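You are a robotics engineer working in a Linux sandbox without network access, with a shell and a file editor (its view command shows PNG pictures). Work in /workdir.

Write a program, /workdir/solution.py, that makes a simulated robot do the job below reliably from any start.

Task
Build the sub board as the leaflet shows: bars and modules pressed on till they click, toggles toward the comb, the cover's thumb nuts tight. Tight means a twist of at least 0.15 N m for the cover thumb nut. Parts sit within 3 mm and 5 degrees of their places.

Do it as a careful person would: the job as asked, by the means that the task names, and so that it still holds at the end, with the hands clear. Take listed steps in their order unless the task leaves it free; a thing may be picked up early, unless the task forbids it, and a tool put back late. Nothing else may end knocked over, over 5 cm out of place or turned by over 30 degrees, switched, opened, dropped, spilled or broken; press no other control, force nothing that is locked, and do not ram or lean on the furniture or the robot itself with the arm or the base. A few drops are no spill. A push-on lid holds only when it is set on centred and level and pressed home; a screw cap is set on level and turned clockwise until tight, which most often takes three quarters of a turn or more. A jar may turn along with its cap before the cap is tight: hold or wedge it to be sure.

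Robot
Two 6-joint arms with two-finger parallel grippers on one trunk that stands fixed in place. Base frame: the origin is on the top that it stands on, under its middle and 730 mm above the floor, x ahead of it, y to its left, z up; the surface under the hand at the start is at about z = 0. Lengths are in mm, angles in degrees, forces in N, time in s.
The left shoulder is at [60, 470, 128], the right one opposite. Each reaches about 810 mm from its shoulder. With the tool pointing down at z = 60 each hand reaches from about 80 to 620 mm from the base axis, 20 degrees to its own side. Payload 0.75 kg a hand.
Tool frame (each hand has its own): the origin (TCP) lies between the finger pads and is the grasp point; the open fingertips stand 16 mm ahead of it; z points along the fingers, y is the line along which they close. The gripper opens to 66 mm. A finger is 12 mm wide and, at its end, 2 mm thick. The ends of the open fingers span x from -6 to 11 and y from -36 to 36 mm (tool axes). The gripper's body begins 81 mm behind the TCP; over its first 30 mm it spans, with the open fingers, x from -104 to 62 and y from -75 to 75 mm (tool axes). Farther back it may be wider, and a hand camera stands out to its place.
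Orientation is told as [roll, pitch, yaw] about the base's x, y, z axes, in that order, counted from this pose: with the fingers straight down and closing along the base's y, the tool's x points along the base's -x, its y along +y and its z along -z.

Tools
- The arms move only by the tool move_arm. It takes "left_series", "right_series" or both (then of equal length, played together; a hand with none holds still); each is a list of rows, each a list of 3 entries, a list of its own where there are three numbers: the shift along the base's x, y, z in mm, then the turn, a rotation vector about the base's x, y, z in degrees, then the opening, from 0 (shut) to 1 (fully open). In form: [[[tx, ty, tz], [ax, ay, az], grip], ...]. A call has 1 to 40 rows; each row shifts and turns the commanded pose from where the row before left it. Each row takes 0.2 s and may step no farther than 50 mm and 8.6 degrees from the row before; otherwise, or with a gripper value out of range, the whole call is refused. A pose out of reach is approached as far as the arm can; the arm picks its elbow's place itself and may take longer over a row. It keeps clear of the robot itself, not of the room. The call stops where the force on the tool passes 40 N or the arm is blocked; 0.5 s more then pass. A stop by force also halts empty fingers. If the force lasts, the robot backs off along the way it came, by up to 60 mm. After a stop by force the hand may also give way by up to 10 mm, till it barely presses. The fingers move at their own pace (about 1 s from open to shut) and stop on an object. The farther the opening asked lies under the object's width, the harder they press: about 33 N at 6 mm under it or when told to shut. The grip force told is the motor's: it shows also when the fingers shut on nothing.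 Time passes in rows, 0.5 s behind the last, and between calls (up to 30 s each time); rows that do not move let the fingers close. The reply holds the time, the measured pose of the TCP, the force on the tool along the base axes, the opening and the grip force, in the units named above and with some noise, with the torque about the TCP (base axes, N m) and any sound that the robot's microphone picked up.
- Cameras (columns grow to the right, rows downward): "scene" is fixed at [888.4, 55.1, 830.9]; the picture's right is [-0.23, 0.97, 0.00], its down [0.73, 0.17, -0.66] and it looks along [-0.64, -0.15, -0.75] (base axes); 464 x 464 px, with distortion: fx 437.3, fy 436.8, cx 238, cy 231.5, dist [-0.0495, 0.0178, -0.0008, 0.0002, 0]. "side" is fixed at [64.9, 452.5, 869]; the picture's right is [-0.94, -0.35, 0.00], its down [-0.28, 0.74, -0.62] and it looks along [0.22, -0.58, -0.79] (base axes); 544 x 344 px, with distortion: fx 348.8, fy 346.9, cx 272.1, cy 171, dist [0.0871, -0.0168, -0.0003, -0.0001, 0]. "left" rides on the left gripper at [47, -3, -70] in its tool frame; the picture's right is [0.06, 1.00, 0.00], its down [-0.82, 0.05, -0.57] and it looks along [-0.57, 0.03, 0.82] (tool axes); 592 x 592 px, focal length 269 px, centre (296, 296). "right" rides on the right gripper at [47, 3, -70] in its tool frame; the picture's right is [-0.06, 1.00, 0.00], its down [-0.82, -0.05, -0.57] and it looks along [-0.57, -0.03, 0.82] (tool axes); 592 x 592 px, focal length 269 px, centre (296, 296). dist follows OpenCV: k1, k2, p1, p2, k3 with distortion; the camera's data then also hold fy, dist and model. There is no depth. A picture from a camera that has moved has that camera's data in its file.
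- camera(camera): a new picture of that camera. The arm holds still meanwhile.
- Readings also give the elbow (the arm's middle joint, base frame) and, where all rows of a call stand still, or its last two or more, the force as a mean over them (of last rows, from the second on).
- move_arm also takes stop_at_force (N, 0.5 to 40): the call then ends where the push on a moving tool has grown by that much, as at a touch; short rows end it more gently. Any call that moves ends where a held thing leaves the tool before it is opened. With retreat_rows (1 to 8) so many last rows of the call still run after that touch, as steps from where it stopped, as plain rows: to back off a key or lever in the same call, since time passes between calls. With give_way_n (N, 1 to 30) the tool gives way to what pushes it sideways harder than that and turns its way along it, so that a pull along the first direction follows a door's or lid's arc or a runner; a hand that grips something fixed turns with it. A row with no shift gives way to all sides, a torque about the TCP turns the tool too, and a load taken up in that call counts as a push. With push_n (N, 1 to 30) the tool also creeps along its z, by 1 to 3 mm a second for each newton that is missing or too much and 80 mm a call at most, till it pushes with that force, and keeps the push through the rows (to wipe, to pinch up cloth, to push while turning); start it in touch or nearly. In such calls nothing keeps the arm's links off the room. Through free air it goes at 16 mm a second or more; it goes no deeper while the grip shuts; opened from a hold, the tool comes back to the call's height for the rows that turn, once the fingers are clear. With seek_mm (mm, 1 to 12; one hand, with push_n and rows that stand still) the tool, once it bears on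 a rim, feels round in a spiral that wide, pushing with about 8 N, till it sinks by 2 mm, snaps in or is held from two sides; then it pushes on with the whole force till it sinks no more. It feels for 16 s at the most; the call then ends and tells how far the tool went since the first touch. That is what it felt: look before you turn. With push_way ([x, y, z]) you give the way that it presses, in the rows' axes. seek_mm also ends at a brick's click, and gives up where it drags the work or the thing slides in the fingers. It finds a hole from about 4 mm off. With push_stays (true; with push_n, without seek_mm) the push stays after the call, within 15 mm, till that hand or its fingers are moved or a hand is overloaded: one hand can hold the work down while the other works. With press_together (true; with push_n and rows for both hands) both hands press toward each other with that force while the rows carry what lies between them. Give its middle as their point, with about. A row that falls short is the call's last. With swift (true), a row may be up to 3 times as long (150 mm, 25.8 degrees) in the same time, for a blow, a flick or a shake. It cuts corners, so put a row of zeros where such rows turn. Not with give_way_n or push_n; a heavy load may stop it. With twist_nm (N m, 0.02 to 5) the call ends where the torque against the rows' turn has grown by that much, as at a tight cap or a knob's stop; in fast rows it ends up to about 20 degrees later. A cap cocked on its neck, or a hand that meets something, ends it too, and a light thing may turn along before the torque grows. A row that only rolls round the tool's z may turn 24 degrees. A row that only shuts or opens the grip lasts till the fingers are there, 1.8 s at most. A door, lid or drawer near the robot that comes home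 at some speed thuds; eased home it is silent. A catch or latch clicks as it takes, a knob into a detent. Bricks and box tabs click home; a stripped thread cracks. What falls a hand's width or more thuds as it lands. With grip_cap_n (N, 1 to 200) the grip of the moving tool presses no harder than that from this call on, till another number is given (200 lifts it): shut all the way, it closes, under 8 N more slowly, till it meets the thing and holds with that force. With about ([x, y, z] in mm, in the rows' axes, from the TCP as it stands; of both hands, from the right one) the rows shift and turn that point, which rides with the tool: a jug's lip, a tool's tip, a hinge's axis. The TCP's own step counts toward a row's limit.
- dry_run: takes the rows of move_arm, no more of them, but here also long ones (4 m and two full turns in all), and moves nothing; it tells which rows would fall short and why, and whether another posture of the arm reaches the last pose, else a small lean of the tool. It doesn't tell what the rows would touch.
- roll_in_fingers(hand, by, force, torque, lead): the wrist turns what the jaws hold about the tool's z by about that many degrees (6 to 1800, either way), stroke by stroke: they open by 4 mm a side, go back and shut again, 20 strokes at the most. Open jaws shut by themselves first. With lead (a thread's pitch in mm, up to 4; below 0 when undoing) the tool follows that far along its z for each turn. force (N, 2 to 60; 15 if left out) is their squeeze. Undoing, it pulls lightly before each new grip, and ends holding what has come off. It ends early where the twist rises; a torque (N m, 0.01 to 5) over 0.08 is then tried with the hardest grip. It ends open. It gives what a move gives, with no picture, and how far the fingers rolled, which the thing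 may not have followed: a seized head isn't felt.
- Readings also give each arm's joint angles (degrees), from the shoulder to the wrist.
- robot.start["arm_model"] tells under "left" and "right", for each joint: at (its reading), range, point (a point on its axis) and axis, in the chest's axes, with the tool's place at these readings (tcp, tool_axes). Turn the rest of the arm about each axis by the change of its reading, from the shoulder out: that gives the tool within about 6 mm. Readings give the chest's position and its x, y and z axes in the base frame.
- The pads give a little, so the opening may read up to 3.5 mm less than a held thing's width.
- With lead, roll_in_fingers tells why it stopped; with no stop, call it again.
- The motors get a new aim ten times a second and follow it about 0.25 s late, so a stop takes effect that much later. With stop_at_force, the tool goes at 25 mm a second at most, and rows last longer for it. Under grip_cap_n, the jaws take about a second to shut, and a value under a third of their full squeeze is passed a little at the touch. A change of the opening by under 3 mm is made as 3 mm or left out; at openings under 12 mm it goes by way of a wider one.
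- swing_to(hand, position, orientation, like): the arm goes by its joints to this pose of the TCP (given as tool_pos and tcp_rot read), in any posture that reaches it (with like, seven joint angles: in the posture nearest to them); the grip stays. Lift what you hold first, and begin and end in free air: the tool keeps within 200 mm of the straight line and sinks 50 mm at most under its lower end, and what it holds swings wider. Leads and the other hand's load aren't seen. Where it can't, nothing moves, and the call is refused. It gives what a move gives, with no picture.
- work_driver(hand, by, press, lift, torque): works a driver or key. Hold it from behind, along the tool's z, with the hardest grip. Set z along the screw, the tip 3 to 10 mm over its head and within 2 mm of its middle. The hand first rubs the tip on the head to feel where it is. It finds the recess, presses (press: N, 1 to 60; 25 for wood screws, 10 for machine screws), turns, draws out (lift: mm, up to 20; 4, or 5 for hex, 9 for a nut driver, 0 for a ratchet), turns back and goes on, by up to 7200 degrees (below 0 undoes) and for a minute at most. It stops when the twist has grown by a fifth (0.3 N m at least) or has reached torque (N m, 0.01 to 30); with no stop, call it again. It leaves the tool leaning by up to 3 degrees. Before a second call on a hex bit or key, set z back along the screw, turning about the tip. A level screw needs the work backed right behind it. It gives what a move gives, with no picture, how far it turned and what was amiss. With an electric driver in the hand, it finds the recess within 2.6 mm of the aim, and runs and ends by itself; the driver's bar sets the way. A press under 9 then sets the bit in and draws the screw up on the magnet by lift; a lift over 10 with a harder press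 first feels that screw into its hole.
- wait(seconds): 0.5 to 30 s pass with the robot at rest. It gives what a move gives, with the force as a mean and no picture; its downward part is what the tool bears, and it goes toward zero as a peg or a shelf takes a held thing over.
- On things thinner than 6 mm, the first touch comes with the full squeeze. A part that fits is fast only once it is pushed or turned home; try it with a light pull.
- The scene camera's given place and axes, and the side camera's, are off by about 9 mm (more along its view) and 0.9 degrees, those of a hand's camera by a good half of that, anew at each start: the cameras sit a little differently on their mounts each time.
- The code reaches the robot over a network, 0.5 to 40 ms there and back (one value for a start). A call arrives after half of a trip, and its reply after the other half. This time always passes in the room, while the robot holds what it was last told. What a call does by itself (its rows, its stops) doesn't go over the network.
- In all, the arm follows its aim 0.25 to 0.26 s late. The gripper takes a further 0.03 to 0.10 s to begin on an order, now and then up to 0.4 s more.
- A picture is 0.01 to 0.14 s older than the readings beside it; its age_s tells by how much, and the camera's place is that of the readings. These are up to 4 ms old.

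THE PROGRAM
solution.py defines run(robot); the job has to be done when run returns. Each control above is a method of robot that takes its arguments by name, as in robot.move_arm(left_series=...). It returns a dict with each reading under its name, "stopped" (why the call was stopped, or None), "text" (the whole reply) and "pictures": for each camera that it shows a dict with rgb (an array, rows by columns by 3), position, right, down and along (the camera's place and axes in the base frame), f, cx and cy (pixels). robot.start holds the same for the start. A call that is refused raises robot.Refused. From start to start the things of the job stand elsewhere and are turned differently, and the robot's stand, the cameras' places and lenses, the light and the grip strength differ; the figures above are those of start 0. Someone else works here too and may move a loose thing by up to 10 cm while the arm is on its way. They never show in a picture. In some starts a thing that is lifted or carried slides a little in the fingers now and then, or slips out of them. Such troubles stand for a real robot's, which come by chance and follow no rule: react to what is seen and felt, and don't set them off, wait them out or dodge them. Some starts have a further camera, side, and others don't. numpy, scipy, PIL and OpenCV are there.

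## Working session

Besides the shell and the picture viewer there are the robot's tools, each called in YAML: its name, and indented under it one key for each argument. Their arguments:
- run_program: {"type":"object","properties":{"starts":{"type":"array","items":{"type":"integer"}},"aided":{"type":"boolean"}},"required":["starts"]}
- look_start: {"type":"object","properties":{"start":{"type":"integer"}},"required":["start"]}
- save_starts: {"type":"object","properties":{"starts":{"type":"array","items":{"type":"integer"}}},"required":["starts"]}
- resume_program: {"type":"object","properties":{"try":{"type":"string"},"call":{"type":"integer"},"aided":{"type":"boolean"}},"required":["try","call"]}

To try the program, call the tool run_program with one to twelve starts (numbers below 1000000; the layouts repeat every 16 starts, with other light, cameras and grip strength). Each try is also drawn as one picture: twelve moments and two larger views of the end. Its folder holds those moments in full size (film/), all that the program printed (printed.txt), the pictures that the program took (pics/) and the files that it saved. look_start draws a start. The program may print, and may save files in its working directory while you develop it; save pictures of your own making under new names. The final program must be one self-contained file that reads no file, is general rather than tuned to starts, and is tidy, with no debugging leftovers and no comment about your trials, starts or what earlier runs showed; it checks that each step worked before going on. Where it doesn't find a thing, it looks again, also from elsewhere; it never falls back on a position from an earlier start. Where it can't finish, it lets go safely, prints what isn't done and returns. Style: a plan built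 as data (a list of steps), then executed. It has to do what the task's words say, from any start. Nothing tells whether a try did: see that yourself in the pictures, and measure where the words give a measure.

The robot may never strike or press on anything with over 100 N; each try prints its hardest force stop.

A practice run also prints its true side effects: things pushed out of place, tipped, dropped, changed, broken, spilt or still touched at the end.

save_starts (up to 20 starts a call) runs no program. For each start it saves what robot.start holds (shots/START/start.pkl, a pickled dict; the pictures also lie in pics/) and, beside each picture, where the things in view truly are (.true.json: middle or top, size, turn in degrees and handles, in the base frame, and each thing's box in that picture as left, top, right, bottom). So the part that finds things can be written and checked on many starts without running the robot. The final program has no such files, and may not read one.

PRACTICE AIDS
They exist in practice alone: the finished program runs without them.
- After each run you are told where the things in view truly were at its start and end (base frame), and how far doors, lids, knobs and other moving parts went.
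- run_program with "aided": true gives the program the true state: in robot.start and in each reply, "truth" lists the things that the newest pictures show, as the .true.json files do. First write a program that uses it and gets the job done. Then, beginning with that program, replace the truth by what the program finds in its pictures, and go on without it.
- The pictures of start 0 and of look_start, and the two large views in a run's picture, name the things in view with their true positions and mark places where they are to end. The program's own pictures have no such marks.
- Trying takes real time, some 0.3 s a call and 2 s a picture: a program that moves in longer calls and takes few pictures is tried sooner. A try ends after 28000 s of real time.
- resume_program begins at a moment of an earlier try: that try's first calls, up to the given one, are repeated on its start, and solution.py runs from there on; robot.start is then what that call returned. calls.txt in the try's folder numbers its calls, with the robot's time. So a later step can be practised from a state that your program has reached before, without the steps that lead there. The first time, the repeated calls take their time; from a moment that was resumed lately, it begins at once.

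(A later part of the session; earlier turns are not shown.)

```bash
cd /workdir/dev; sed -n 450,1035p ../solution.py | cut -c1-140 | head -c 29500
```

```text
# ----------------------------------------------------------------------------------------------
# Pictures, and fitting shapes to their edges
# ----------------------------------------------------------------------------------------------
class View:
    """A picture, its camera's frame, and the fingers that stand in front of it."""

    def __init__(self, picture, frame, blinds=()):
        self.rgb = np.asarray(picture['rgb'], np.float32)
        self.focal = picture['f']
        self.centre = np.array([picture['cx'], picture['cy']]) - 0.5
        if np.any(picture.get('dist', 0)):
            lens = np.array([[self.focal, 0, self.centre[0]], [0, picture['fy'], self.centre[1]], [0, 0, 1]])
            ideal = lens.copy()
            ideal[1, 1] = self.focal
            self.rgb = cv2.undistort(self.rgb, lens, np.asarray(picture['dist'], float), None, ideal)
        self.size = np.array(self.rgb.shape[1::-1])
        self.frame, self.blinds, self.located = frame, blinds, False

    @property
    def eye(self):
        return self.frame[:3, 3]

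    def project(self, points):
        local = carry(inverse(self.frame), points)
        depth = local[..., 2]
        return self.centre + self.focal * local[..., :2] / np.maximum(depth, 1e-3)[..., None], depth

    def inside(self, pixels, margin=0):
        return np.all((pixels >= margin) & (pixels <= self.size - 1 - margin), axis=-1)

    def local_rays(self, pixels):
        return np.c_[(pixels - self.centre) / self.focal, np.ones(len(pixels))]

    def rays(self, pixels):
        return self.local_rays(pixels) @ self.frame[:3, :3].T

    def blind_depth(self, pixels):
        """How far along each pixel's ray a finger begins."""
        rays, depth = self.local_rays(pixels), np.full(len(pixels), np.inf)
        for planes in self.blinds:
            rate = rays @ planes[:, :3].T
            reach = -planes[:, 3] / np.where(np.abs(rate) < 1e-9, 1e-9, rate)
            enter = np.where(rate < 0, reach, 0).max(1)
            leave = np.where(rate >= 0, reach, np.inf).min(1)
            depth = np.where(enter < leave, np.minimum(depth, enter), depth)
        return depth

    def sample(self, pixels):
        grid = pixels.astype(np.float32).reshape(len(pixels), -1, 2)
        values = cv2.remap(self.rgb, grid, None, cv2.INTER_LINEAR, borderMode=cv2.BORDER_REPLICATE)
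        return values.reshape(pixels.shape[:-1] + (3,))


Edges = namedtuple('Edges', 'points tangents owner contrast weight')


def even_out(edges):
    """Lessens the weight of long straight edges, whose points all share one error."""
    lines = np.c_[edges.tangents, np.cross(edges.points, edges.tangents)]
    which = np.unique(np.round(lines, 2), axis=0, return_inverse=True)[1].ravel()
    edges.weight[:] *= np.maximum(np.bincount(which, edges.weight)[which] / 3, 1) ** -0.75


def image_normals(view, points, tangents):
    pixels, depth = view.project(points)
    way = unit(view.project(points + 0.1 * tangents)[0] - pixels)
    return pixels, np.c_[-way[:, 1], way[:, 0]], depth


def seen_edges(view, body, scene, most=700):
    """The body's edge points that show in the view, and the change of colour expected across each."""
    points, tangents, owner = body.shape.edges(carry(inverse(body.frame), view.eye))
    world, way = carry(body.frame, points), tangents @ body.frame[:3, :3].T
    pixels, normals, depth = image_normals(view, world, way)
    length = np.linalg.norm(np.cross(way, unit(world - view.eye)), axis=1) * body.shape.spacing * view.focal
    length /= np.maximum(depth, 1)
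    rows = np.flatnonzero(view.inside(pixels, 4) & (depth > 15) & (length > 0.25))
    rows = rows[::len(rows) // (4 * most) + 1]
    across = np.array([-1.4, -0.12, 0.12, 1.4])
    probes = (pixels[rows, None] + across[:, None] * normals[rows, None]).reshape(-1, 2)
    hits = cast([body] + [b for b in scene if b.name != body.name], view.eye, view.rays(probes))
    reach, material, own = hits.depth.reshape(-1, 4), hits.material.reshape(-1, 4), hits.body.reshape(-1, 4) == 0
    facing, depth = hits.normal.reshape(-1, 4, 3), depth[rows]
    reach = np.minimum(reach, 1e5)

    def differ(i, j, jump):
        return ((material[:, i] != material[:, j]) | ((facing[:, i] * facing[:, j]).sum(1) < 0.6)
                | (np.abs(reach[:, i] - reach[:, j]) > jump))

    stroke = owner[rows] < 0
    slack = 0.5 + depth / 200
    on_it = ((np.abs(reach[:, 1:3] - depth[:, None]) < slack[:, None]) & own[:, 1:3]).any(1)
    good = on_it & (reach[:, 1:3].min(1) > depth - slack) & (stroke | differ(1, 2, 2 * slack))
    wide = (pixels[rows, None] + np.array([-3, 3])[:, None] * normals[rows, None]).reshape(-1, 2)
    good &= view.blind_depth(wide).reshape(-1, 2).min(1) > depth
    colour = PALETTE[material] * (0.65 + 0.35 * facing[..., 2:])
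    contrast = np.log(colour[:, 2] / colour[:, 1])
    same = material[:, 1] == material[:, 2]
    contrast[(material[:, 1:3] < 0).any(1) | stroke] = 0
    weight = np.minimum(length[rows] / 4, 1.0) * np.where(same & ~stroke, 0.4, 1.0)
    weight *= np.where(differ(0, 1, 12 * slack) | differ(2, 3, 12 * slack), 0.25, 1.0)
    keep = np.flatnonzero(good)
    keep = keep[::len(keep) // most + 1]
    rows = rows[keep]
    return Edges(points[rows], tangents[rows], owner[rows], contrast[keep], weight[keep])


STEP = 0.5


def edge_profiles(view, pixels, normals, edges, span):
    """How well the picture shows each edge, at half-pixel steps across it."""
    steps = np.arange(-span - 2.5, span + 2.6, STEP)
    spots = pixels[:, None] + steps[:, None] * normals[:, None]
    along = 1.3 * np.c_[normals[:, 1], -normals[:, 0]][:, None]
    colour = (view.sample(spots) + view.sample(spots + along) + view.sample(spots - along)) / 3
    x = np.arange(-5, 6) * STEP
    bell = np.exp(-x ** 2 / (2 * 0.7 ** 2))
    level = cv2.filter2D(colour, -1, np.full((1, 11), 1 / 11))[:, 5:-5] + 25
    slope = cv2.filter2D(colour, -1, (x * bell / (x * x * bell).sum())[None])[:, 5:-5]
    slope /= cv2.blur(level, (21, 1))
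    size = np.linalg.norm(edges.contrast, axis=1)[:, None]
    signed = (slope * unit(edges.contrast)[:, None]).sum(2)
    vague = np.clip(1 - size / 1.2, 0.1, 1)
    response = np.maximum(signed, 0) * (1 - vague) + vague * np.linalg.norm(slope, axis=2)
    dark = edges.owner < 0
    if dark.any():
        curve = (x * x - (x * x * bell).sum() / bell.sum()) * bell
        ridge = cv2.filter2D(colour[dark], -1, (curve / np.abs(curve).sum())[None])[:, 5:-5] / level[dark]
        response[dark] = 3 * np.maximum(ridge.mean(2), 0)
    return response ** 2 / (response ** 2 + 0.06 ** 2), response


def profile_peaks(quality, response, span):
    """Offsets of the profiles' peaks, and their strength (zero where there is no peak)."""
    left, mid, right = response[:, :-2], response[:, 1:-1], response[:, 2:]
    peak = (mid > left) & (mid >= right)
    fine = np.where(peak, 0.5 * (right - left) / np.maximum(2 * mid - left - right, 1e-9), 0)
    places = (np.arange(1, response.shape[1] - 1) + fine) * STEP - span
    beside = cv2.dilate(mid, np.ones((1, 11), np.uint8))
    strength = np.where(peak, quality[:, 1:-1] * mid / np.maximum(beside, 1e-9), 0)
    best = np.argsort(-strength, axis=1)[:, :8]
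    return np.take_along_axis(places, best, 1), np.take_along_axis(strength, best, 1)


def edge_rates(view, world, normals, pivot):
    """Pixels that each edge point moves across its edge as its body is nudged about pivot."""
    local = carry(inverse(view.frame), world)
    push = np.c_[normals, -(normals * local[:, :2]).sum(1) / local[:, 2]] * (view.focal / local[:, 2:])
    push = push @ view.frame[:3, :3].T
    return np.c_[push, np.cross(world - pivot, push) * RAD]


def match_peaks(places, strength, expected, width):
    """Each edge point's likeliest offset, and how far to trust it."""
    odds = strength * np.exp(-0.5 * ((places - expected[:, None]) / width) ** 2)
    best = odds.argmax(1)
    rows = np.arange(len(best))
    return places[rows, best], odds[rows, best] ** 2 / (odds.sum(1) + 0.15) ** 2 * 1.3, odds[rows, best]


Fit = namedtuple('Fit', 'step spread score support')
PIXEL_NOISE = 1.3


def fit_step(rates, weight, quality, response, span, mean, spread, rng, search, thorough):
    """The small step, near a prior, that best lays edge points on their peaks."""
    places, strength = profile_peaks(quality, response, span)
    stiffness = np.linalg.inv(spread)
    starts = [np.zeros(6)]
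    if search:
        some = np.arange(len(weight))[::len(weight) // 250 + 1]
        blur = max(1.2, span / 12)
        soft = cv2.GaussianBlur(cv2.dilate(quality[some], np.ones((1, 3), np.uint8)), (0, 1), blur / STEP)
        trials = mean + rng.normal(size=(search, 6)) @ np.linalg.cholesky(spread).T
        for narrow in (0.35, 0.15, 0):
            moves = trials @ rates[some].T
            index = np.clip(np.rint((moves + span) / STEP), 0, soft.shape[1] - 1).astype(int)
            worth = (soft[np.arange(len(some)), index] * (np.abs(moves) < span)) @ weight[some]
            worth *= 1 - 0.004 * (((trials - mean) @ stiffness) * (trials - mean)).sum(1)
            order, leaders = np.argsort(-worth)[:300], []
            while len(order) and len(leaders) < (24 if narrow else 5):
                leaders.append(order[0])
                order = order[np.sqrt(((moves[order] - moves[order[0]]) ** 2).mean(1)) > blur]
            trials = trials[leaders]
            if narrow:
                jitter = rng.normal(size=(len(trials), search // 40, 6)) @ np.linalg.cholesky(spread).T
                jitter[:, 0] = 0
                trials = (trials[:, None] + narrow * jitter).reshape(-1, 6)
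        starts += list(trials)

    def refined(step, widths):
        for width in widths:
            target, trust, _ = match_peaks(places, strength, rates @ step, width)
            scaled = rates.T * (trust * weight / PIXEL_NOISE ** 2)
            total = scaled @ rates + stiffness
            step = np.linalg.solve(total, scaled @ target + stiffness @ mean)
        score = match_peaks(places, strength, rates @ step, 0.8)[2] @ weight
        worth = score - 0.25 * (step - mean) @ stiffness @ (step - mean)
        return worth, Fit(step, np.linalg.inv(total), score / weight.sum(), weight.sum())

    fits = [refined(step, (2.5, 2.0, 1.5, 1.2, 1.0, 0.8) if search else (1.5, 1.2, 1.0, 0.8, 0.8)) for step in starts]
    best = max(fits, key=lambda fit: fit[0])[1]
    if thorough:
        sizes, ways = np.linalg.eigh(best.spread)
        fits += [refined(best.step + k * np.sqrt(sizes[i]) * ways[:, i], (1.0, 1.0, 0.8, 0.8))
                 for i in (-1, -2) for k in (-12, -9, -6, -4, 4, 6, 9, 12)]
    return max(fits, key=lambda fit: fit[0])[1]


def fit_frame(start, spread, measure, search=2000, rounds=3, thorough=False):
    """Fits a frame near start. measure(frame, span) gives rates, weights and profiles of edge points."""
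    rng, frame, fit = np.random.default_rng(1), start, Fit(np.zeros(6), spread, 0.0, 0.0)
    wide = spread
    for k in range(rounds):
        hunt = search if k == 0 or (k == 1 and np.trace(wide) > 0) else 0
        found = measure(frame, wide if hunt else None)
        if found is None:
            return start, Fit(np.zeros(6), spread, 0.0, 0.0)
        rates, weight, quality, response, span = found
        mean = offset(start, frame)
        fit = fit_step(rates, weight, quality, response, span, mean if k == 0 or not hunt else 0 * mean,
                       wide if hunt else spread, rng, hunt, thorough and k < 2)
        frame = nudged(frame, fit.step)
        wide = spread * (0.12 if span > 14 and k == 0 and rounds > 3 else 0)
    return frame, fit


def measure_edges(groups, spread, sign=1):
    """Profiles for groups of (view, world points, world tangents, edges, pivot)."""
    placed = []
    for view, world, way, edges, pivot in groups:
        if len(world):
            pixels, normals, _ = image_normals(view, world, way)
            placed.append((view, pixels, normals, edges, sign * edge_rates(view, world, normals, pivot)))
    if sum(len(p[1]) for p in placed) < 8:
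        return None
    rates = np.vstack([p[4] for p in placed])
    span = 5
    if spread is not None:
        span = int(np.clip(2.6 * np.percentile(np.sqrt(((rates @ spread) * rates).sum(1)), 80) + 2, 6, 60))
    profiles = [edge_profiles(*p[:4], span) for p in placed]
    return (rates, np.concatenate([p[3].weight for p in placed]), np.vstack([p[0] for p in profiles]),
            np.vstack([p[1] for p in profiles]), span)


def edge_group(view, body, scene, pivot, most=700):
    edges = seen_edges(view, body, scene, most)
    return view, carry(body.frame, edges.points), edges.tangents @ body.frame[:3, :3].T, edges, pivot


def fit_camera(view, marks, scene, spread, search=2000, rounds=3):
    """Moves the view's camera so that the marks, bodies with known places, match the picture."""
    def measure(frame, wide):
        view.frame = frame
        return measure_edges([edge_group(view, mark, scene, view.eye) for mark in marks], wide, -1)

    view.frame, fit = fit_frame(view.frame, spread, measure, search, rounds)
    return fit


def fit_body(views, body, scene, spread, search=2000, rounds=3, thorough=False):
    """The body's frame that matches the views best. It turns about its middle, as spread says."""
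    centre = pose(body.shape.middle)

    def measure(frame, wide):
        trial = body.moved(frame @ inverse(centre))
        groups = [edge_group(view, trial, scene, frame[:3, 3], 400) for view in views]
        for group in groups if thorough else ():
            even_out(group[3])
        return measure_edges(groups, wide)

    frame, fit = fit_frame(body.frame @ centre, spread, measure, search, rounds, thorough)
    return frame @ inverse(centre), fit


def doubt(shift, rotation, axes=np.eye(3)):
    """A covariance for nudges, from standard deviations along and about the given axes."""
    both = np.kron(np.eye(2), axes)
    return both @ np.diag(np.r_[np.ones(3) * shift, np.ones(3) * rotation] ** 2) @ both.T


# ----------------------------------------------------------------------------------------------
# Searching pictures for a part: by its colours first, then by its edges
# ----------------------------------------------------------------------------------------------
WORK_AREA = np.array([(30, -640, -5), (640, 400, 130)])
CELL = 2
Skin = namedtuple('Skin', 'points normals material area')
Find = namedtuple('Find', 'frame fit fill worth')
NEUTRAL = [MATERIALS.index(name) for name in ('white', 'case', 'grey', 'steel', 'black', 'gloss', 'dark')]
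BELIEVED = 0.72


def tint(rgb):
    """Two measures of hue and one of brightness."""
    red, green, blue = np.moveaxis(np.log(np.asarray(rgb, np.float32) + 12), -1, 0)
    return np.stack([red - blue, green - (red + blue) / 2, (red + green + blue) / 3], axis=-1)


def tint_density(tints, usual, glossy):
    """How likely each tint is for a material whose usual tint is given."""
    hue = np.hypot(*usual[:2])
    way = usual[:2] / max(hue, 1e-6)
    widths = np.array([0.06 + 0.12 * hue, 0.02 + 0.05 * hue, 0.6 if glossy else 0.38], np.float32)
    away = tints - usual.astype(np.float32)
    if hue > 0.15:
        away = away @ np.array([[way[0], -way[1], 0], [way[1], way[0], 0], [0, 0, 1]], np.float32)
    return (1 + ((away / widths) ** 2).sum(-1) / 6) ** -4.5 / widths.prod()


@functools.cache
def skin_of(shape):
    """Sample points of a shape's outside, but for its screws, each with the area that it stands for."""
    pitch, rows = shape.radius / 45, []
    for axis, side in itertools.product(range(3), (1, -1)):
        ticks = [np.arange(low + pitch / 2, high, pitch) for low, high in shape.bounds.T]
        ticks[axis] = [shape.middle[axis]]
        eye = shape.middle + 2000 * side * np.eye(3)[axis]
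        rays = (np.array(list(itertools.product(*ticks))) - eye) / 2000
        depth, solid, normal = shape.cast(eye, rays)
        met = np.isfinite(depth)
        rows.append(np.c_[eye + rays[met] * depth[met, None], normal[met], shape.material[solid[met]],
                          pitch ** 2 * np.abs(normal[met, axis])])
    rows, kept = np.vstack(rows), []
    for material in np.unique(rows[:, 6]):
        own = np.random.default_rng(0).permutation(rows[rows[:, 6] == material])
        share = len(own) / len(rows)
        if share > 0.1 or MATERIALS[int(material)] not in ('steel', 'grey'):
            kept.append(own[:int(220 * share) + 14])
            kept[-1][:, 7] *= len(own) / len(kept[-1]) * (2.5 if share < 0.1 else 1)
    kept = np.vstack(kept).astype(np.float32)
    return Skin(kept[:, :3], kept[:, 3:6], kept[:, 6].astype(int), kept[:, 7])


class Evidence:
    """For each spot of a view: how much more it looks like each material than like the known scene."""

    def __init__(self, view, scene):
        self.view = view
        self.size = view.size // CELL
        columns, rows = np.meshgrid(*(np.arange(n) for n in self.size))
        pixels = CELL * np.c_[columns.ravel(), rows.ravel()] + (CELL - 1) / 2
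        self.rays = view.rays(pixels)
        hits = cast(scene, view.eye, self.rays)
        blind = cv2.erode(view.blind_depth(pixels).reshape(rows.shape), np.ones((3, 3), np.uint8)).ravel()
        self.depth = np.minimum(hits.depth, blind)
        self.material = np.where(blind < hits.depth, MATERIALS.index('black'), hits.material)
        self.open = (blind > hits.depth) & np.isfinite(hits.depth)
        tints = tint(cv2.resize(view.rgb, tuple(self.size), interpolation=cv2.INTER_AREA)).reshape(-1, 3)
        usual = tint(PALETTE)
        some = np.flatnonzero(self.open & (self.depth < 2 * view.eye[2]) & (hits.normal[:, 2] > 0.7))[::7]
        for _ in range(5 if len(some) else 0):
            away = tints[some] - usual[self.material[some]]
            agree = np.exp(-0.5 * ((away / (0.1, 0.05, 0.4)) ** 2).sum(1))
            usual += agree @ away / (agree.sum() + 5)
        self.density = np.array([tint_density(tints, colour - 0.15 * Z, name == 'gloss')
                                 for name, colour in zip(MATERIALS, usual)])
        self.weigh()
        self.drop_large(False)

    def weigh(self):
        expected = np.zeros(len(self.depth), np.float32)
        for material in np.unique(self.material[self.material >= 0]):
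            near = cv2.dilate((self.material == material).astype(np.uint8).reshape(self.size[::-1]), None)
            expected = np.maximum(expected, self.density[material] * near.ravel())
        anything = expected + 0.1 * self.density.max(0) + 0.1
        self.odds = np.maximum(np.log(self.density / anything + 1e-6), -2.3) / 2.3 * self.open

    def drop_large(self, everywhere):
        """Leaves out unexplained patches that are too wide for a small part, or only those of the floor."""
        strange = (self.odds[NEUTRAL].max(0) > 0.2) | (self.material == MATERIALS.index('dark'))
        width = int(48 * self.view.focal / max(self.view.eye[2], 60) / CELL)
        patches = cv2.medianBlur(strange.astype(np.uint8).reshape(self.size[::-1]), 5)
        disc = cv2.getStructuringElement(cv2.MORPH_ELLIPSE, (width, width))
        patches = cv2.morphologyEx(patches, cv2.MORPH_OPEN, disc)
        aside = self.view.eye[1] + self.rays[:, 1] * np.minimum(self.depth, 1e4) < BOARD_Y[0] - 30
        self.open &= (cv2.dilate(patches, None, iterations=2).ravel() == 0) | ~(everywhere | aside)
        self.odds *= self.open

    def add(self, body):
        hits = cast([body], self.view.eye, self.rays)
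        first = hits.depth < self.depth
        self.depth[first], self.material[first] = hits.depth[first], hits.material[first]
        self.weigh()

    def likeness(self, skin, frames):
        """For each frame: the area of the skin that looks right less what looks wrong, and all that shows."""
        seen = (inverse(self.view.frame) @ frames).astype(np.float32)
        local = carry_all(seen, skin.points)
        depth = np.maximum(local[..., 2], 1)
        facing = -np.einsum('fnk,fnk->fn', skin.normals @ np.swapaxes(seen[:, :3, :3], 1, 2), local)
        column, row = (((self.view.centre[k] + 0.5 + self.view.focal * local[..., k] / depth) / CELL).astype(int)
                       for k in (0, 1))
        inside = (column > 0) & (column < self.size[0]) & (row > 0) & (row < self.size[1])
        index = np.where(inside, row * self.size[0] + column, 0)
        shows = inside & (depth < self.depth[index] + 4) & self.open[index]
        area = np.maximum(facing, 0) / np.linalg.norm(local, axis=2) * skin.area * shows
        lit = 0.35 + 0.65 * np.maximum(frames[:, 2, :3].astype(np.float32) @ skin.normals.T, 0)
        return (area * lit * np.maximum(self.odds[skin.material, index], -lit)).sum(1), (area * lit).sum(1)

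    def contrast(self, first, second):
        """For each spot where two bodies would look different: how much more it looks like the first."""
        hits = [cast([body], self.view.eye, self.rays) for body in (first, second)]
        materials = np.array([np.where(hit.depth < self.depth, hit.material, self.material) for hit in hits])
        rows = np.flatnonzero((materials[0] != materials[1]) & self.open)
        density = self.density[materials[:, rows], rows] + 0.03 * self.density[:, rows].max(0) + 0.03
        return np.tanh(np.log(density[0] / density[1]) / 2)

    def spots(self, skin, near, reach):
        """Points of the known scene that seem hidden by the skin's materials, their rays, and how surely."""
        odds = self.odds[np.unique(skin.material)].max(0).astype(np.float32).reshape(self.size[::-1])
        odds = cv2.blur(odds, (3, 3)).ravel()
        rows = np.flatnonzero((odds > 0.3) & self.open)
        points = self.view.eye + self.rays[rows] * self.depth[rows, None]
        wanted = (np.all((points > WORK_AREA[0]) & (points < WORK_AREA[1]), axis=1)
                  & (np.linalg.norm(points[:, :2] - near[:2], axis=1) < reach))
        return np.c_[points, self.rays[rows], odds[rows] ** 2 * self.depth[rows] ** 2][wanted]


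def laid_down(shape, relief, places, axes):
    """Frames of a shape with these axes and its middle over these places, lowered till it touches."""
    frames = pose(places - axes @ shape.middle, axes)
    points = carry_all(frames, shape.points[::len(shape.points) // 200 + 1])
    frames[:, 2, 3] -= (points[..., 2] - relief.under(points, -2)).min(1)
    return frames


def difference(kind, frames, frame):
    """How far the part's corners move at most between each of the frames and frame, twins counted alike."""
    corners = np.array(list(itertools.product(*kind.shape.bounds.T)))
    there = carry_all(frame @ np.array(kind.twins), corners)
    return np.linalg.norm(carry_all(frames, corners)[:, None] - there, axis=3).max(2).min(1)


def leaders(kind, frames, worth, among, count):
    """The best frames that are unlike each other and not all at one spot."""
    order, best = np.flatnonzero(among)[np.argsort(-worth[among])[:600]], []
    places = carry_all(frames, kind.shape.middle[None])[:, 0, :2]
    while len(order) and len(best) < count:
        best.append(order[0])
        order = order[difference(kind, frames[order], frames[best[-1]]) > 0.4 * kind.shape.radius]
        same_spot = np.linalg.norm(places - places[best[-1]], axis=1) < kind.shape.radius
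        if same_spot[best].sum() >= 0.6 * count:
            order = order[~same_spot[order]]
    return best


def guesses(kind, evidence, relief, near, reach, spurned):
    """The likeliest frames of a part by its colours, level ones and leaning ones."""
    rng, shape, skin = np.random.default_rng(2), kind.shape, skin_of(kind.shape)
    spots = [e.spots(skin, near, reach) for e in evidence]
    evidence = [e for e, found in zip(evidence, spots) if len(found) > 3]
    if not evidence:
        return []

    def chance(places):
        """Less for places off the board's end, and near those that have been looked into."""
        odds = np.exp(np.minimum(places[:, 1] - BOARD_Y[0] + 50, 0) / 35)
        for place in spurned:
            odds[np.linalg.norm(places[:, :2] - place[:2], axis=1) < 1.3 * shape.radius] *= 0.02
        return odds

    total, spots = 2500, np.vstack(spots)
    weights = spots[:, 6] * chance(spots)
    spots = spots[rng.choice(len(spots), total, p=weights / weights.sum())]
    rests = np.array([swing(down, -Z) for down, _ in kind.rests])
    axes = turn(rng.uniform(0, 360, (total, 1)) * Z) @ rests[rng.integers(len(rests), size=total)]
    height = np.abs(axes[:, 2]) @ (shape.bounds[1] - shape.bounds[0]) * rng.uniform(0.3, 1, total)
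    places = spots[:, :3] + spots[:, 3:6] * (height / np.minimum(spots[:, 5], -0.3))[:, None]
    for scale, count in ((1, 40), (0.6, 26), (0.35, 16), (0.2, 12), (0.1, 8), (0, 6)):
        frames = laid_down(shape, relief, places, axes)
        worth = sum(e.likeness(skin, frames)[0] for e in evidence)
        worth = np.where(frames[:, 2, 3] < 110, np.minimum(worth, worth * chance(places)), -np.inf)
        rest = np.array([angle(axes @ down, -Z) < 1 for down, _ in kind.rests])
        level = rest.any(0)
        best = leaders(kind, frames, worth, level, count) + leaders(kind, frames, worth, ~level, count // 2)
        best = list(dict.fromkeys(best + [i for own in rest for i in leaders(kind, frames, worth, own, count // 6)]))
        if scale:
            parents = np.repeat(best, 30)
            jitter = rng.normal(size=(len(parents), 6)) * scale * np.r_[[0.3 * shape.radius] * 3, 25, 25, 25]
            jitter[:, 3:5] *= rng.random((len(parents), 1)) < np.where(level[parents, None], 0.25, 1)
            jitter[::30] = 0
            places, axes = places[parents] + jitter[:, :3], turn(jitter[:, 3:]) @ axes[parents]
    return [frames[i] for i in best if worth[i] > 0.3 * worth.max() > 0]


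def confirm(part, frame, evidence, scene, relief, spread):
    """Fits the part's edges near frame, lying level if it will, and weighs the result."""
    shape, skin = part.shape, skin_of(part.shape)
    views = [e.view for e in evidence if e.likeness(skin, frame[None])[1][0] > 0.1 * shape.radius ** 2]

    def weighed(frame, fit):
        right, area = np.sum([e.likeness(skin, frame[None]) for e in evidence], axis=0)[:, 0]
        fill = right / max(area, 0.35 * shape.radius ** 2)
        hover = frame[2, 3] - laid_down(shape, relief, carry(frame, shape.middle), frame[None, :3, :3])[0, 2, 3]
        return Find(frame, fit, fill, fit.score * min(1, fit.support / 12) + fill / 2 - max(abs(hover) - 2, 0) / 30)

    free = weighed(*fit_body(views, part.moved(frame), scene, spread, 600))
    axes = free.frame[:3, :3]
    down = min((axes @ down for down, _ in part.kind.rests), key=lambda down: down[2])
    if angle(down, -Z) > 16 or free.worth < BELIEVED - 0.25:
        return free
    frame = laid_down(shape, relief, carry(free.frame, shape.middle), (swing(down, -Z) @ axes)[None])[0]
    level = weighed(*fit_body(views, part.moved(frame), scene, doubt((2, 2, 0.6), (0.4, 0.4, 3)), 200, 2))
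    return level if level.worth > free.worth - 0.04 else free._replace(worth=free.worth - 0.04)


def tell_apart(part, find, evidence, scene, relief):
    """The find, or one of its doubles where the colours speak for that."""
    for _ in range(2):
        frames = [find.frame @ double for double in part.kind.doubles]
        votes = [np.concatenate([e.contrast(part.moved(frame), part.moved(find.frame)) for e in evidence])
                 for frame in frames]
        votes = [vote.sum() / (len(vote) + 20) for vote in votes]
        if max(votes, default=0) <= 0:
            break
        find = confirm(part, frames[np.argmax(votes)], evidence, scene, relief, doubt(1, 2))
    return find


def look_alikes(part, relief):
    """The part's frame, and for a small part also its frame upside down."""
    frames = [part.frame]
    if part.shape.radius < 25:
        axes = part.frame[:3, :3] @ turn(180 * Y)
        frames.append(laid_down(part.shape, relief, part.middle(), axes[None])[0])
    return frames


def search(part, evidence, scene, relief, near=np.zeros(2), reach=np.inf):
    """The best find of the part within reach of near, or None."""
    spurned, spread = [], doubt(2 + part.shape.radius / 30, 5)
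    for _ in range(3):
        frames = guesses(part.kind, evidence, relief, near, reach, spurned)
        finds = [confirm(part, frame, evidence, scene, relief, spread) for frame in frames]
        best = max(finds, key=lambda find: find.worth, default=None)
        if best is None or best.worth > BELIEVED:
            return best and tell_apart(part, best, evidence, scene, relief)
        spurned += [carry(frame, part.shape.middle) for frame in frames[:2]]
    return None


def search_all(parts, views, scene):
    """Gives frames to those of the parts that the views show: the large ones first, the surest first."""
    scene, evidence = list(scene), [Evidence(view, scene) for view in views]

    def accept(part, find):
        part.frame = find.frame
        scene.append(part)
        for e in evidence:
            e.add(part)

    def ground():
        return Relief([body for body in scene if body.name != LEAFLET.name])

    relief = ground()
    for part in parts:
        if part.nest is not None and part.last_seen is None:
            find = confirm(part, part.nest, evidence, scene, relief, doubt(1.5, 1))
            if find.worth > BELIEVED + 0.05:
                accept(part, tell_apart(part, find, evidence, scene, relief))
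    for least in (1e6, 8e
```

```bash
cd /workdir/dev; cat src/60_bench.py
```

```text
# ----------------------------------------------------------------------------------------------
# The bench: both arms, and what is known of the things between them
# ----------------------------------------------------------------------------------------------
class Trouble(Exception):
    """The job cannot go on."""


class Mishap(Exception):
    """Something went amiss that another try may put right."""


def upright(x, y, z, yaw=0.0, pitch=0.0):
    return pose((x, y, z), turn(yaw * Z) @ turn(pitch * Y) @ FINGERS_DOWN)


PARKING = {'left': upright(260, 400, 260), 'right': upright(300, -480, 260)}
SURVEY = {'left': [(250, 70, -30), (300, 210, 0), (470, 170, 0)],
          'right': [(260, -120, 0), (440, -80, 0), (400, -360, 0), (200, -480, 0), (160, -260, 0)]}
SWEEP = [(240, -290), (220, -490), (150, -330), (150, -130), (440, -200), (440, -20), (400, -440), (450, 180),
         (300, 200), (140, 120), (290, -90), (320, 370)]
SIGHT = unit((-0.2, 0, 1))
TALLEST = 95
FIRM_GRIP = ((0.5, 0.3, 0.5), (0.3, 0.3, 0.3), 0)
LOOSE_GRIPS = [((4, 0.5, 4), (1, 7, 1), 1500), ((7, 0.5, 7), (2, 22, 2), 8000)]


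class Bench:
    def __init__(self, robot, parts):
        self.robot, self.parts = robot, parts
        self.leaflet = LEAFLET.moved(LEAFLET.frame)
        base = self.place_overview(robot.start['pictures']['scene'])
        self.arms = {side: Arm(robot, side, base) for side in ('left', 'right')}
        self.table, self.stand = Body('table', TABLE, base), Body('stand', STAND, base)

    def nested(self):
        return [part.moved(part.nest) for part in self.parts if part.nest is not None]

    def place_overview(self, picture):
        """Finds the kit in the fixed camera's picture. Gives the robot's base in the kit's frame."""
        given = pose(picture['position'], np.c_[picture['right'], picture['down'], picture['along']])
        view, marks = View(picture, given), [CASE, BOARD] + self.nested()
        spread, fits = doubt((9, 9, 16), 0.9, given[:3, :3]), []
        for shift in (0, -45, 45, -90, 90):
            view.frame = shifted(given, shift * Y)
            fits.append((fit_camera(view, marks, marks, spread + doubt((8, 16, 0), 0), 3000, 4).score, view.frame))
        self.overview = max(fits, key=lambda fit: fit[0])[1]
        centre = pose((CASE_X, CASE_Y, BOARD_TOP))
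        lever = np.eye(6)
        lever[:3, 3:] = RAD * np.cross(np.eye(3), centre[:3, 3] - given[:3, 3]).T
        slide = doubt((10, 60, 0), (0, 0, 0.5))
        step = slide @ np.linalg.solve(slide + lever @ spread @ lever.T,
                                       offset(self.overview @ inverse(given) @ centre, centre))
        return nudged(centre, step) @ inverse(centre)

    def bodies(self, *without):
        bodies = [CASE, BOARD, self.leaflet, self.stand] + self.parts
        return [body for body in bodies if body.frame is not None and body not in without]

    def relief(self, *without):
        return Relief(self.bodies(self.stand, *without, *(arm.held for arm in self.arms.values())))

    def use(self, arm):
        """Clears the other arm out of the way."""
        for other in self.arms.values():
            if other is not arm:
                self.park(other)

    def travel(self, arm, goal):
        """Takes the arm through the air to the tool frame goal, and higher where it has met something."""
        if not arm.reaches(goal):
            raise Mishap('it is out of reach')
        load = None if arm.held is None else carry(arm.in_hand, arm.held.shape.points[::3])
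        for more in (0, 30, 60):
            relief = self.relief()
            if more or np.linalg.norm((goal - arm.tool())[:2, 3]) > 90:
                np.maximum(relief.heights, TALLEST + more, out=relief.heights)
            legs = air_way(arm, arm.calibration.joints(goal), relief, load)
            if not legs or arm.follow(legs):
                tool = arm.tool()[None]
                room = min(2 * joint_room(arm.joints), foot_room(arm, tool, arm.opening), trunk_room(arm, tool))
                if arm.guessing and room > 25:
                    arm.restate_command()
                return
            self.feel_load(arm)
        raise Mishap('the way is blocked')

    def park(self, arm):
        if not arm.parked:
            self.travel(arm, PARKING[arm.side])
            arm.parked = True

    def viewpoint(self, arm, point, distance, yaw=None, earlier=()):
        """A tool frame from which the camera looks down on the point, unlike the earlier views."""
        outward = unit((point - carry(arm.calibration.base_frame(), arm.shoulder)) * (1, 1, 0))
        axes = np.array([turn(lean * np.cross(outward, Z)) @ turn(degrees * Z) @ FINGERS_DOWN
                         for lean in range(-10, 41, 5) for degrees in (range(0, 360, 30) if yaw is None else [yaw])])
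        sights = axes @ SIGHT
        tools = pose(point - distance * sights - axes @ arm.mount[:3, 3], axes)
        joints = arm.calibration.rough_joints(tools)
        room = joint_room(joints)
        cost = (angle(sights, -Z) / 20) ** 2 + 6 * np.exp(-room / 8) + np.abs(joints - arm.joints).max(1) / 100
        for camera in earlier:
            cost += 4 * np.exp(-angle(sights, point - camera[:3, 3]) / 18)
            cost += np.exp(-angle(axes[..., 1], camera[:3, 0]) / 40)
        gap = np.minimum(self.relief().hand_gap(tools, FULL_OPENING, (12, 12, 24)), foot_room(arm, tools, FULL_OPENING))
        cost[(room < 4) | (gap < 12)] = np.inf
        return tools[cost.argmin()] if np.isfinite(cost.min()) else None

    def look(self, arm):
        """A view from where the arm is, placed by the kit and by what is seated in it."""
        view = arm.picture()
        if arm.held is not None:
            arm.held.frame = arm.tool() @ arm.in_hand
        marks, scene = [CASE, BOARD] + [part for part in self.parts if part.seat], self.bodies() + [self.table]
        fit = arm.locate(view, marks, scene)
        if not view.located and fit.support > 150:
            spread = arm.calibration.spread.copy()
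            arm.calibration.loosen(8)
            arm.locate(view, marks, scene)
            dbg('relocate', fit.score, fit.support, view.located)
            if not view.located:
                arm.calibration.spread = spread
        return view

    def look_at(self, arm, point, distance, yaw=None, earlier=()):
        """A list that holds a view of the point, or none where the arm cannot get one."""
        tool = self.viewpoint(arm, np.array(point, float), distance, yaw, earlier)
        if tool is None:
            return []
        self.use(arm)
        try:
            self.travel(arm, tool)
        except Mishap:
            return []
        return [self.look(arm)]

    def look_twice(self, arm, point, distance):
        """Views of the point from two sides, with the fingers out of the way."""
        if arm.grip < 1:
            arm.set_opening(FULL_OPENING)
        views = self.look_at(arm, point, distance)
        return views + self.look_at(arm, point, distance, earlier=[view.frame for view in views])

    def survey(self):
        """Calibrates both arms and finds the parts."""
        views, nested = [], self.nested()
        for side, arm in self.arms.items():
            other = self.arms['left' if side == 'right' else 'right']
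            if abs(other.tool()[1, 3]) < 300:
                self.park(other)
            for number, (x, y, yaw) in enumerate(SURVEY[side]):
                tool = self.viewpoint(arm, np.array([x, y, BOARD_TOP], float), 270, yaw)
                if tool is None:
                    continue
                self.travel(arm, tool)
                if number == 0:
                    arm.find_mount([(View(self.robot.start['pictures'][side], None), FULL_OPENING),
                                    (arm.picture(), arm.opening)])
                views.append(arm.picture())
                arm.locate(views[-1], [CASE, BOARD] + nested, [CASE, BOARD] + nested)
        base = self.arms['right'].calibration.base_frame()
        self.table, self.stand = self.table.moved(base), self.stand.moved(base)
        search_all(self.parts, [view for view in views if view.located], self.bodies() + [self.table])

    def examine(self, part, views):
        """Fits the part anew to the views, or looks about in the last one. Tells whether it is there."""
        scene, relief = self.bodies(part) + [self.table], self.relief(part, self.leaflet)
        evidence = [Evidence(view, scene) for view in views]
        finds = [confirm(part, frame, evidence, scene, relief, doubt(2.5, 5))
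                 for frame in look_alikes(part, relief)]
        certainty = part.certainty + finds[0].worth - finds[-1].worth
        find = tell_apart(part, finds[0 if certainty >= 0 else -1], evidence, scene, relief)
        latest = fit_body(views[-1:], part.moved(find.frame), scene, doubt(0.3, 0.3), 0, 1)[1]
        dbg('examine', part.name, [(round(f.fill, 2), round(f.fit.score, 2)) for f in finds], latest.score, latest.support, offset(find.frame, part.frame))
        if find.worth < BELIEVED - 0.2 or (latest.score < 0.36 and latest.support > 10):
            find, certainty = search(part, evidence[-1:], scene, relief, part.middle(), 130), 0
            dbg('local search', find and (find.fill, find.fit.score, carry(find.frame, part.shape.middle)))
        part.lose(part.middle())
        part.frame, part.certainty = find and find.frame, min(abs(certainty), 0.2)
        return find is not None

    def seek(self, part):
        """Looks for a part whose place is unknown: where it was last, then all over. Tells whether it is found."""
        places, sweep = [], SWEEP
        if part.last_seen is not None:
            places = [(*part.last_seen[:2], distance) for distance in (190, 280)]
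            sweep = sorted(SWEEP, key=lambda at: np.linalg.norm(at - part.last_seen[:2]))
        for x, y, distance in places + [(x, y, distance) for distance in (200, 290) for x, y in sweep]:
            views = self.look_twice(self.arms['left' if y > 20 else 'right'], (x, y, BOARD_TOP), distance)
            lost = [other for other in self.parts if other.frame is None]
            search_all(lost, views, self.bodies() + [self.table])
            dbg('seek', part.name, x, y, [(p.name, p.middle()) for p in lost if p.frame is not None])
            if any(other.frame is not None and other.kind is part.kind for other in lost):
                return True
        return False

    def feel_load(self, arm):
        """Raises a mishap where the held part has left the fingers. Its place then becomes unknown."""
        if arm.held is not None:
            if arm.reply['stopped']:
                arm.set_opening(0)
            if arm.opening < 2:
                arm.held.lose(arm.tool()[:3, 3])
                arm.held = None
                raise Mishap('it slipped from the fingers')

    def check_load(self, arm):
        """Looks at the held part anew, and so learns whether it has slid in the fingers."""
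        self.feel_load(arm)
        view, part = self.look(arm), arm.held
        tool, scene, anchor = view.frame @ inverse(arm.mount), self.bodies(part) + [self.table], arm.anchor

        def fitted(shift, rotation, search):
            spread = doubt(shift, 0.3 if part.kind.twins is ANY_WAY and search < 2000 else rotation, tool[:3, :3])
            frame, fit = fit_body([view], part.moved(tool @ anchor), scene, spread, search, 3 + search // 4000, True)
            return inverse(tool) @ frame, fit.score

        arm.in_hand, best = fitted(*FIRM_GRIP)
        for grip in LOOSE_GRIPS:
            slid, score = fitted(*grip)
            slide = np.linalg.norm(offset(slid, arm.in_hand).reshape(2, 3), axis=1).sum()
            taken = score > max(best + min(0.04 + slide / 40, 0.22), 0.4)
            dbg('in hand', part.name, best, score, offset(arm.in_hand, anchor), offset(slid, anchor), 'TAKEN' * int(taken))
            if taken:
                arm.in_hand, arm.anchor, best = slid, slid, score
            if best > 0.5:
                break
        part.frame = arm.tool() @ arm.in_hand
```

```bash
cd /workdir/dev; cat lg.sh; ls ../runs | tail -25; grep -n "seek\|nut 0\|nut 1" ../runs/026_start3007/printed.txt | cut -c1-220 | head -50
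```

```text
#!/bin/bash
# lg.sh rundir from to
sed 's/np.float[0-9]*//g; s/  */ /g' /workdir/runs/$1/log.txt | awk -F'[][]' -v a=${2:-0} -v b=${3:-99999} '$2>=a && $2<=b' | cut -c1-${W:-200}
023_start0
023_start1011
023_start1016
023_start1020
024_start1020
025_start2002
025_start2005
025_start2006
025_start2007
025_start2009
025_start2010
025_start2011
025_start2012
025_start2013
025_start2015
026_start3000
026_start3003
026_start3004
026_start3006
026_start3007
026_start3008
026_start3009
026_start3011
026_start3012
026_start3015
```

```bash
cd /workdir/dev; cat lib.py; sed -n 265,296p src/35_search.py
```

```text
import sys,glob,pickle,os,time
for _f in sorted(glob.glob('/workdir/dev/src/*.py')): exec(compile(open(_f).read(),_f,'exec'))
np.set_printoptions(precision=2,suppress=True,linewidth=220)
_s=open('/workdir/dev/ba.py').read(); exec(_s[_s.index('def overlay'):_s.index('class Par')])
def start(n): return pickle.load(open(f'/workdir/shots/{n}/start.pkl','rb'))
def unpack(p): return dict(p,rgb=cv2.imdecode(p['rgb'],1))
def replay(d): return pickle.load(open(f'/workdir/runs/{d}/replay.pkl','rb'))
def rundir(pat): return os.path.basename(sorted(glob.glob(f'/workdir/runs/{pat}'))[-1])
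def survey(n):
    """views of layout n"""
    d=rundir(f'01[12]_start{112+n}'); R=replay(d); out,base,mounts,bases=pickle.load(open(f'/workdir/runs/{d}/views.pkl','rb')); vs=[]
    for side,i,frame,bl,loc,j in out:
        v=View(unpack(R[i][2]['pictures'][side]),frame,bl); v.side=side; v.name=f'{n}{side[0]}{len(vs)}'; v.located=loc; vs.append(v)
    return vs,bases,R
import re
def truth(n):
    txt=open('/workdir/truth_all.txt').read().split('== start ')[1:]; sh={2:-50,10:50,11:50,13:50}.get(n,0); out=[]
    for l in [t for t in txt if int(t.split()[0])==n][0].splitlines()[1:]:
        m=re.match(r'\s*(.*?) (\[.*?\]) (\[.*?\]) (\S+) (\S+) (\[.*?\])',l)
        out.append((m[1],np.array(eval(m[2]),float)-[0,sh,0],float(m[4]),float(m[5])))
    return out
def versus(name,shape,frame,T):
    c=carry(frame,shape.middle); ts=[t for t in T if t[0] in name]; t=min(ts,key=lambda t:np.linalg.norm(t[1]-c))
    return c-t[1],t[3],angle(frame[:3,2],Z),t[2],np.degrees(np.arctan2(-frame[1,1],-frame[0,1]))
class LazyViews:
    def __init__(s,R,rows): s.R=R; s.rows={r[1]:r for r in rows}
    def __iter__(s): return iter(s.rows)
    def __contains__(s,i): return i in s.rows
    def __getitem__(s,i):
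        tag,i,side,frame,bl,F,*more=s.rows[i]
        v=View(unpack(s.R[i][2]['pictures'][side]),frame,bl); v.name=str(i); v.tag=tag; v.i=i; v.F=F; v.side=side; v.more=more; return v
    def values(s): return (s[i] for i in s.rows)
    def items(s): return ((i,s[i]) for i in s.rows)
def snaps(d):
    R=replay(d); return LazyViews(R,pickle.load(open(f'/workdir/runs/{d}/views.pkl','rb'))),R
def bodies_of(v):
    ps=make_parts()
    for p in ps: p.frame=v.F[p.name]
    return [p for p in ps if p.frame is not None]
def track(d,side):
    R=replay(d); S=np.array([60,470 if side=='left' else -470,127.9])
    def rd(r): return pose(r[side+'_tool_pos'],Rotation.from_euler('xyz',r[side+'_tcp_rot'],degrees=True).as_matrix()@FINGERS_DOWN)
    cmd=rd(R[0][2]); out=[]
    for i,(name,kw,r) in enumerate(R):
        if name!='move_arm' or side+'_series' not in kw: continue
        if r['stopped']: break
        path=[solve_joints(S,cmd)]
        for t,a,g in kw[side+'_series']: cmd=nudged(cmd,np.r_[t,a]); path.append(solve_joints(S,cmd))
        q=solve_joints(S,rd(r)); out.append((i,np.array(path),q,np.r_[r[side+'_ft_force'],r[side+'_wrist_torque']],r['time'],gravity_load(S,q)))
    return out
def dbg(*a): pass

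    def accept(part, find):
        part.frame = find.frame
        scene.append(part)
        for e in evidence:
            e.add(part)

    def ground():
        return Relief([body for body in scene if body.name != LEAFLET.name])

    relief = ground()
    for part in parts:
        if part.nest is not None and part.last_seen is None:
            find = confirm(part, part.nest, evidence, scene, relief, doubt(1.5, 1))
            if find.worth > BELIEVED + 0.05:
                accept(part, tell_apart(part, find, evidence, scene, relief))
    for least in (1e6, 8e4, 2e4, 0):
        wanted = [part for part in parts if part.frame is None and np.ptp(part.shape.bounds, axis=0).prod() > least]
        if least == 2e4:
            for e in evidence:
                e.drop_large(True)
        while wanted:
            relief = ground()
            finds = [(search(part, evidence, scene, relief), part) for part in {p.shape: p for p in wanted}.values()]
            finds = sorted((pair for pair in finds if pair[0]), key=lambda pair: -pair[0].worth)
            taken = []
            for find, part in finds:
                if all(np.linalg.norm(carry(find.frame, part.shape.middle) - other.middle()) > other.shape.radius
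                       for other in taken):
                    accept(part, find)
                    taken.append(part)
            wanted = [part for part in wanted if part.frame is None and any(part.shape is p.shape for _, p in finds)]
```

```bash
cd /workdir/dev; W=200 ./lg.sh 026_start3007 | grep -n "seek\|nut 0\|nut 1" | head -50; W=200 ./lg.sh 026_start3007 | head -30
```

```text
1:[21] SURVEY missing ['cover thumb nut 0']
347:[695] LEG cover thumb nut 1 right [-2.17 1.25 10.5 ] True [ 273.72 -393.05 15.06] [222. 7. 92.] 0.01
348:[699] examine cover thumb nut 1 [((0.7), (0.66)), ((0.64), (0.44))] 0.73 53.79 [ 0.66 -0.43 -0.27 -3.5 -3.32 0. ]
351:[705] in hand cover thumb nut 1 0.74 0.74 [ 0.27 0.05 -0.2 0.02 -0.06 -0. ] [ 0.4 0.04 -0.41 0.02 -0.06 -0. ] 
352:[707] in hand cover thumb nut 1 0.77 0.77 [ 0.27 -0.12 -0.11 0. -0.06 -0. ] [ 0.37 -0.12 -0.27 0.01 -0.05 -0. ] 
353:[709] in hand cover thumb nut 1 0.74 0.75 [ 0.32 -0.1 -0.18 0.01 -0.05 -0. ] [ 0.43 -0.1 -0.35 0.01 -0.04 -0. ] 
357:[716] in hand cover thumb nut 1 0.68 0.70 [ 0.14 -0.11 -0.09 0. 0.04 -0. ] [ 0.56 0.09 -1.14 -0.01 0.01 0. ] 
399:[902] RESULT cover thumb nut 1 0.55 0.73 [ 0.04 0.3 -2.71 -0.63 -0.74 -0. ] []
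401:[906] seek cover thumb nut 0 240 -290 []
402:[910] seek cover thumb nut 0 220 -490 []
403:[914] seek cover thumb nut 0 150 -330 []
404:[918] seek cover thumb nut 0 150 -130 []
405:[922] seek cover thumb nut 0 440 -200 []
406:[926] seek cover thumb nut 0 440 -20 []
407:[930] seek cover thumb nut 0 400 -440 []
408:[935] seek cover thumb nut 0 450 180 []
409:[939] seek cover thumb nut 0 300 200 []
410:[943] seek cover thumb nut 0 140 120 [('cover thumb nut 0', array([ 205.43, -542.5 , 7.97]))]
411:[943] LEG cover thumb nut 0 right [0. 0. 8.5] False [ 205.41 -542.04 15.95] [ 430. -488. 27.45] 27.56
412:[948] examine cover thumb nut 0 [((-0.09), (0.12)), ((-0.26), (0.14))] 0.13 75.29 [-2.32 4.43 3.21 -1.73 -1.19 0.06]
414:[948] LEG cover thumb nut 0 right [ 0. 0. 10.5] False [ 202.47 -521.75 12.77] [ 350. -480. 14.96] 45.05
415:[953] examine cover thumb nut 0 [((0.43), (0.64)), ((0.33), (0.31))] 0.62 59.14 [ 0.22 0.05 -1.26 -0.32 -0.01 -0.46]
418:[959] in hand cover thumb nut 0 0.64 0.65 [-0.23 0.06 -0.25 0. 0.06 0. ] [-0.19 0.07 -0.38 0. 0.05 0. ] 
419:[961] in hand cover thumb nut 0 0.61 0.61 [-0.27 0.02 -0.17 0.01 0.11 0.01] [-0.28 0.02 -0.17 0.01 0.1 0.01] 
421:[966] LEG cover thumb nut 0 right [-2.17 1.25 10.5 ] True [ 350.88 -478.54 14.96] [ 354. -193. 92.] 0.00
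422:[971] examine cover thumb nut 0 [((0.64), (0.65)), ((0.64), (0.46))] 0.69 53.44 [-0.65 0.62 0.01 0.01 -0.1 -0. ]
425:[977] in hand cover thumb nut 0 0.75 0.75 [-0.21 0.04 0.06 0.02 -0. 0. ] [-0.27 0.05 0.15 0.02 -0.01 0. ] 
426:[979] in hand cover thumb nut 0 0.76 0.79 [-0.3 0.06 0.3 0.02 0.02 0. ] [-0.47 0.03 0.6 -0. 0. -0. ] 
427:[981] in hand cover thumb nut 0 0.77 0.78 [-0.26 0.05 0.27 0.01 0.01 0. ] [-0.4 0.05 0.5 0.01 -0. 0. ] 
430:[984] in hand cover thumb nut 0 0.78 0.78 [-0.17 0.09 0.2 0.01 0. 0. ] [-0.25 0.1 0.34 0. -0.01 0. ] 
453:[1157] RESULT cover thumb nut 0 0.56 0.66 [ 0.32 -0.03 -1.6 -4.29 0.22 -0.02] []
[21] SURVEY missing ['cover thumb nut 0']
[21] CHECKPOINT survey
[21] LEG cable entry 0 right [ 0. 0. 15.] True [ 154.89 -315.86 -0.08] [376.6 -38. 23.6] 0.22
[25] examine cable entry 0 [((0.79), (0.66)), ((0.77), (0.63))] 0.61 75.44 [ 0.37 -0.24 -0.56 0.02 0.38 0.48]
[28] descent [-0.08 -0.84 -0.78 0.01 -0.08 -0.32] [0.4 1.1 3.4]
[29] grip 9.80 11 [ 0.33 -0.71 0.22 0.12 -0.17 -0.3 ]
[31] in hand cable entry 0 0.55 0.53 [-0.38 0.08 0. -0.01 0. -0. ] [-0.71 0.18 0.64 0.01 0.39 0.25] 
[33] in hand cable entry 0 0.74 0.76 [-0.18 -0.02 -0.35 0.03 -0.01 -0.02] [-0.1 -0.06 -0.54 0.17 0.02 -0.05] 
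[35] in hand cable entry 0 0.73 0.74 [-0.15 -0.03 -0.28 0.02 -0. 0.01] [-0.07 -0.08 -0.43 0.14 0.21 0.04] 
[38] lined up 3 [ 0.25 0.15 0.62 0.09 -0.1 -0.05]
[39] sunk [ 0.25 0.22 -17.41 0.11 -0.19 0.15] [ 0.1 -0.8 3.8] False
[40] lowered [-0.16 -0.57 -2.39 -0.08 -0.05 0.03] [1.2 1.1 6.1]
[41] bear [-0.18 0.04 -0.04 -0.18 0.26 -0.12] [ 5.2 8.1 12.1] False
[42] in hand cable entry 0 0.66 0.70 [-0.13 -0.05 -0.25 0.01 -0.06 0.05] [-0.17 -0.11 -0.38 0.16 -0.5 0.17] 
[42] by vision [ 0.17 -0.01 0.11 0.24 -0.19 0.13] []
[49] RESULT cable entry 0 0.66 0.66 [ 0.29 0.13 -0.13 0.19 -0.07 0.03] []
[49] CHECKPOINT cable entry
[49] LEG cable entry 2 right [ 0. 0. 15.] True [ 158.02 -179.81 -0.14] [376.6 -93. 26.4] 0.04
[53] examine cable entry 2 [((0.93), (0.5)), ((0.9), (0.48))] 0.52 62.88 [ 0.25 -0.42 0.24 -0.01 -0.02 0.53]
[56] descent [-0.71 -0.82 -0.89 0.11 0.09 -0.45] [0.7 0.6 4.3]
[57] grip 9.80 11 [-0.42 -1.17 -0.41 -0. 0. -0.44]
[59] in hand cable entry 2 0.45 0.56 [-0.41 0.04 0.04 -0.03 0.02 0.02] [-1.35 0.44 1.65 -0.34 0.04 0.35] TAKEN
[61] in hand cable entry 2 0.61 0.66 [ 0.34 -0.35 -0.54 -0.05 0.03 -0.08] [ 0.79 -0.21 -1.32 -0.44 0.46 -0.17] 
[63] in hand cable entry 2 0.60 0.66 [ 0.34 -0.36 -0.45 -0.04 0.03 -0.07] [ 0.82 -0.34 -1.37 -0.15 0.49 -0.08] 
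[65] lined up 2 [ 0.25 0.42 -1.28 0.12 -0.07 -0.15]
[66] sunk [ 0.12 -0.21 -14.85 -0.05 0.15 -0.02] [1.2 1.3 2.9] False
[67] lowered [ 0.28 0.13 -0.06 -0.01 0.09 0.13] [1.3 3. 7.8]
[68] bear [ 0.27 0.1 -0.08 -0.11 0.09 0.14] [ 2.7 5.1 13.1] False
[69] in hand cable entry 2 0.59 0.70 [ 0.28 -0.34 -0.52 -0.02 -0. -0.07] [ 0.7 -0.34 -1.38 -0.05 -0.57 -0.11] TAKEN
[69] by vision [-0.18 -0.32 0.99 0.75 -0.02 -0.12] []
```

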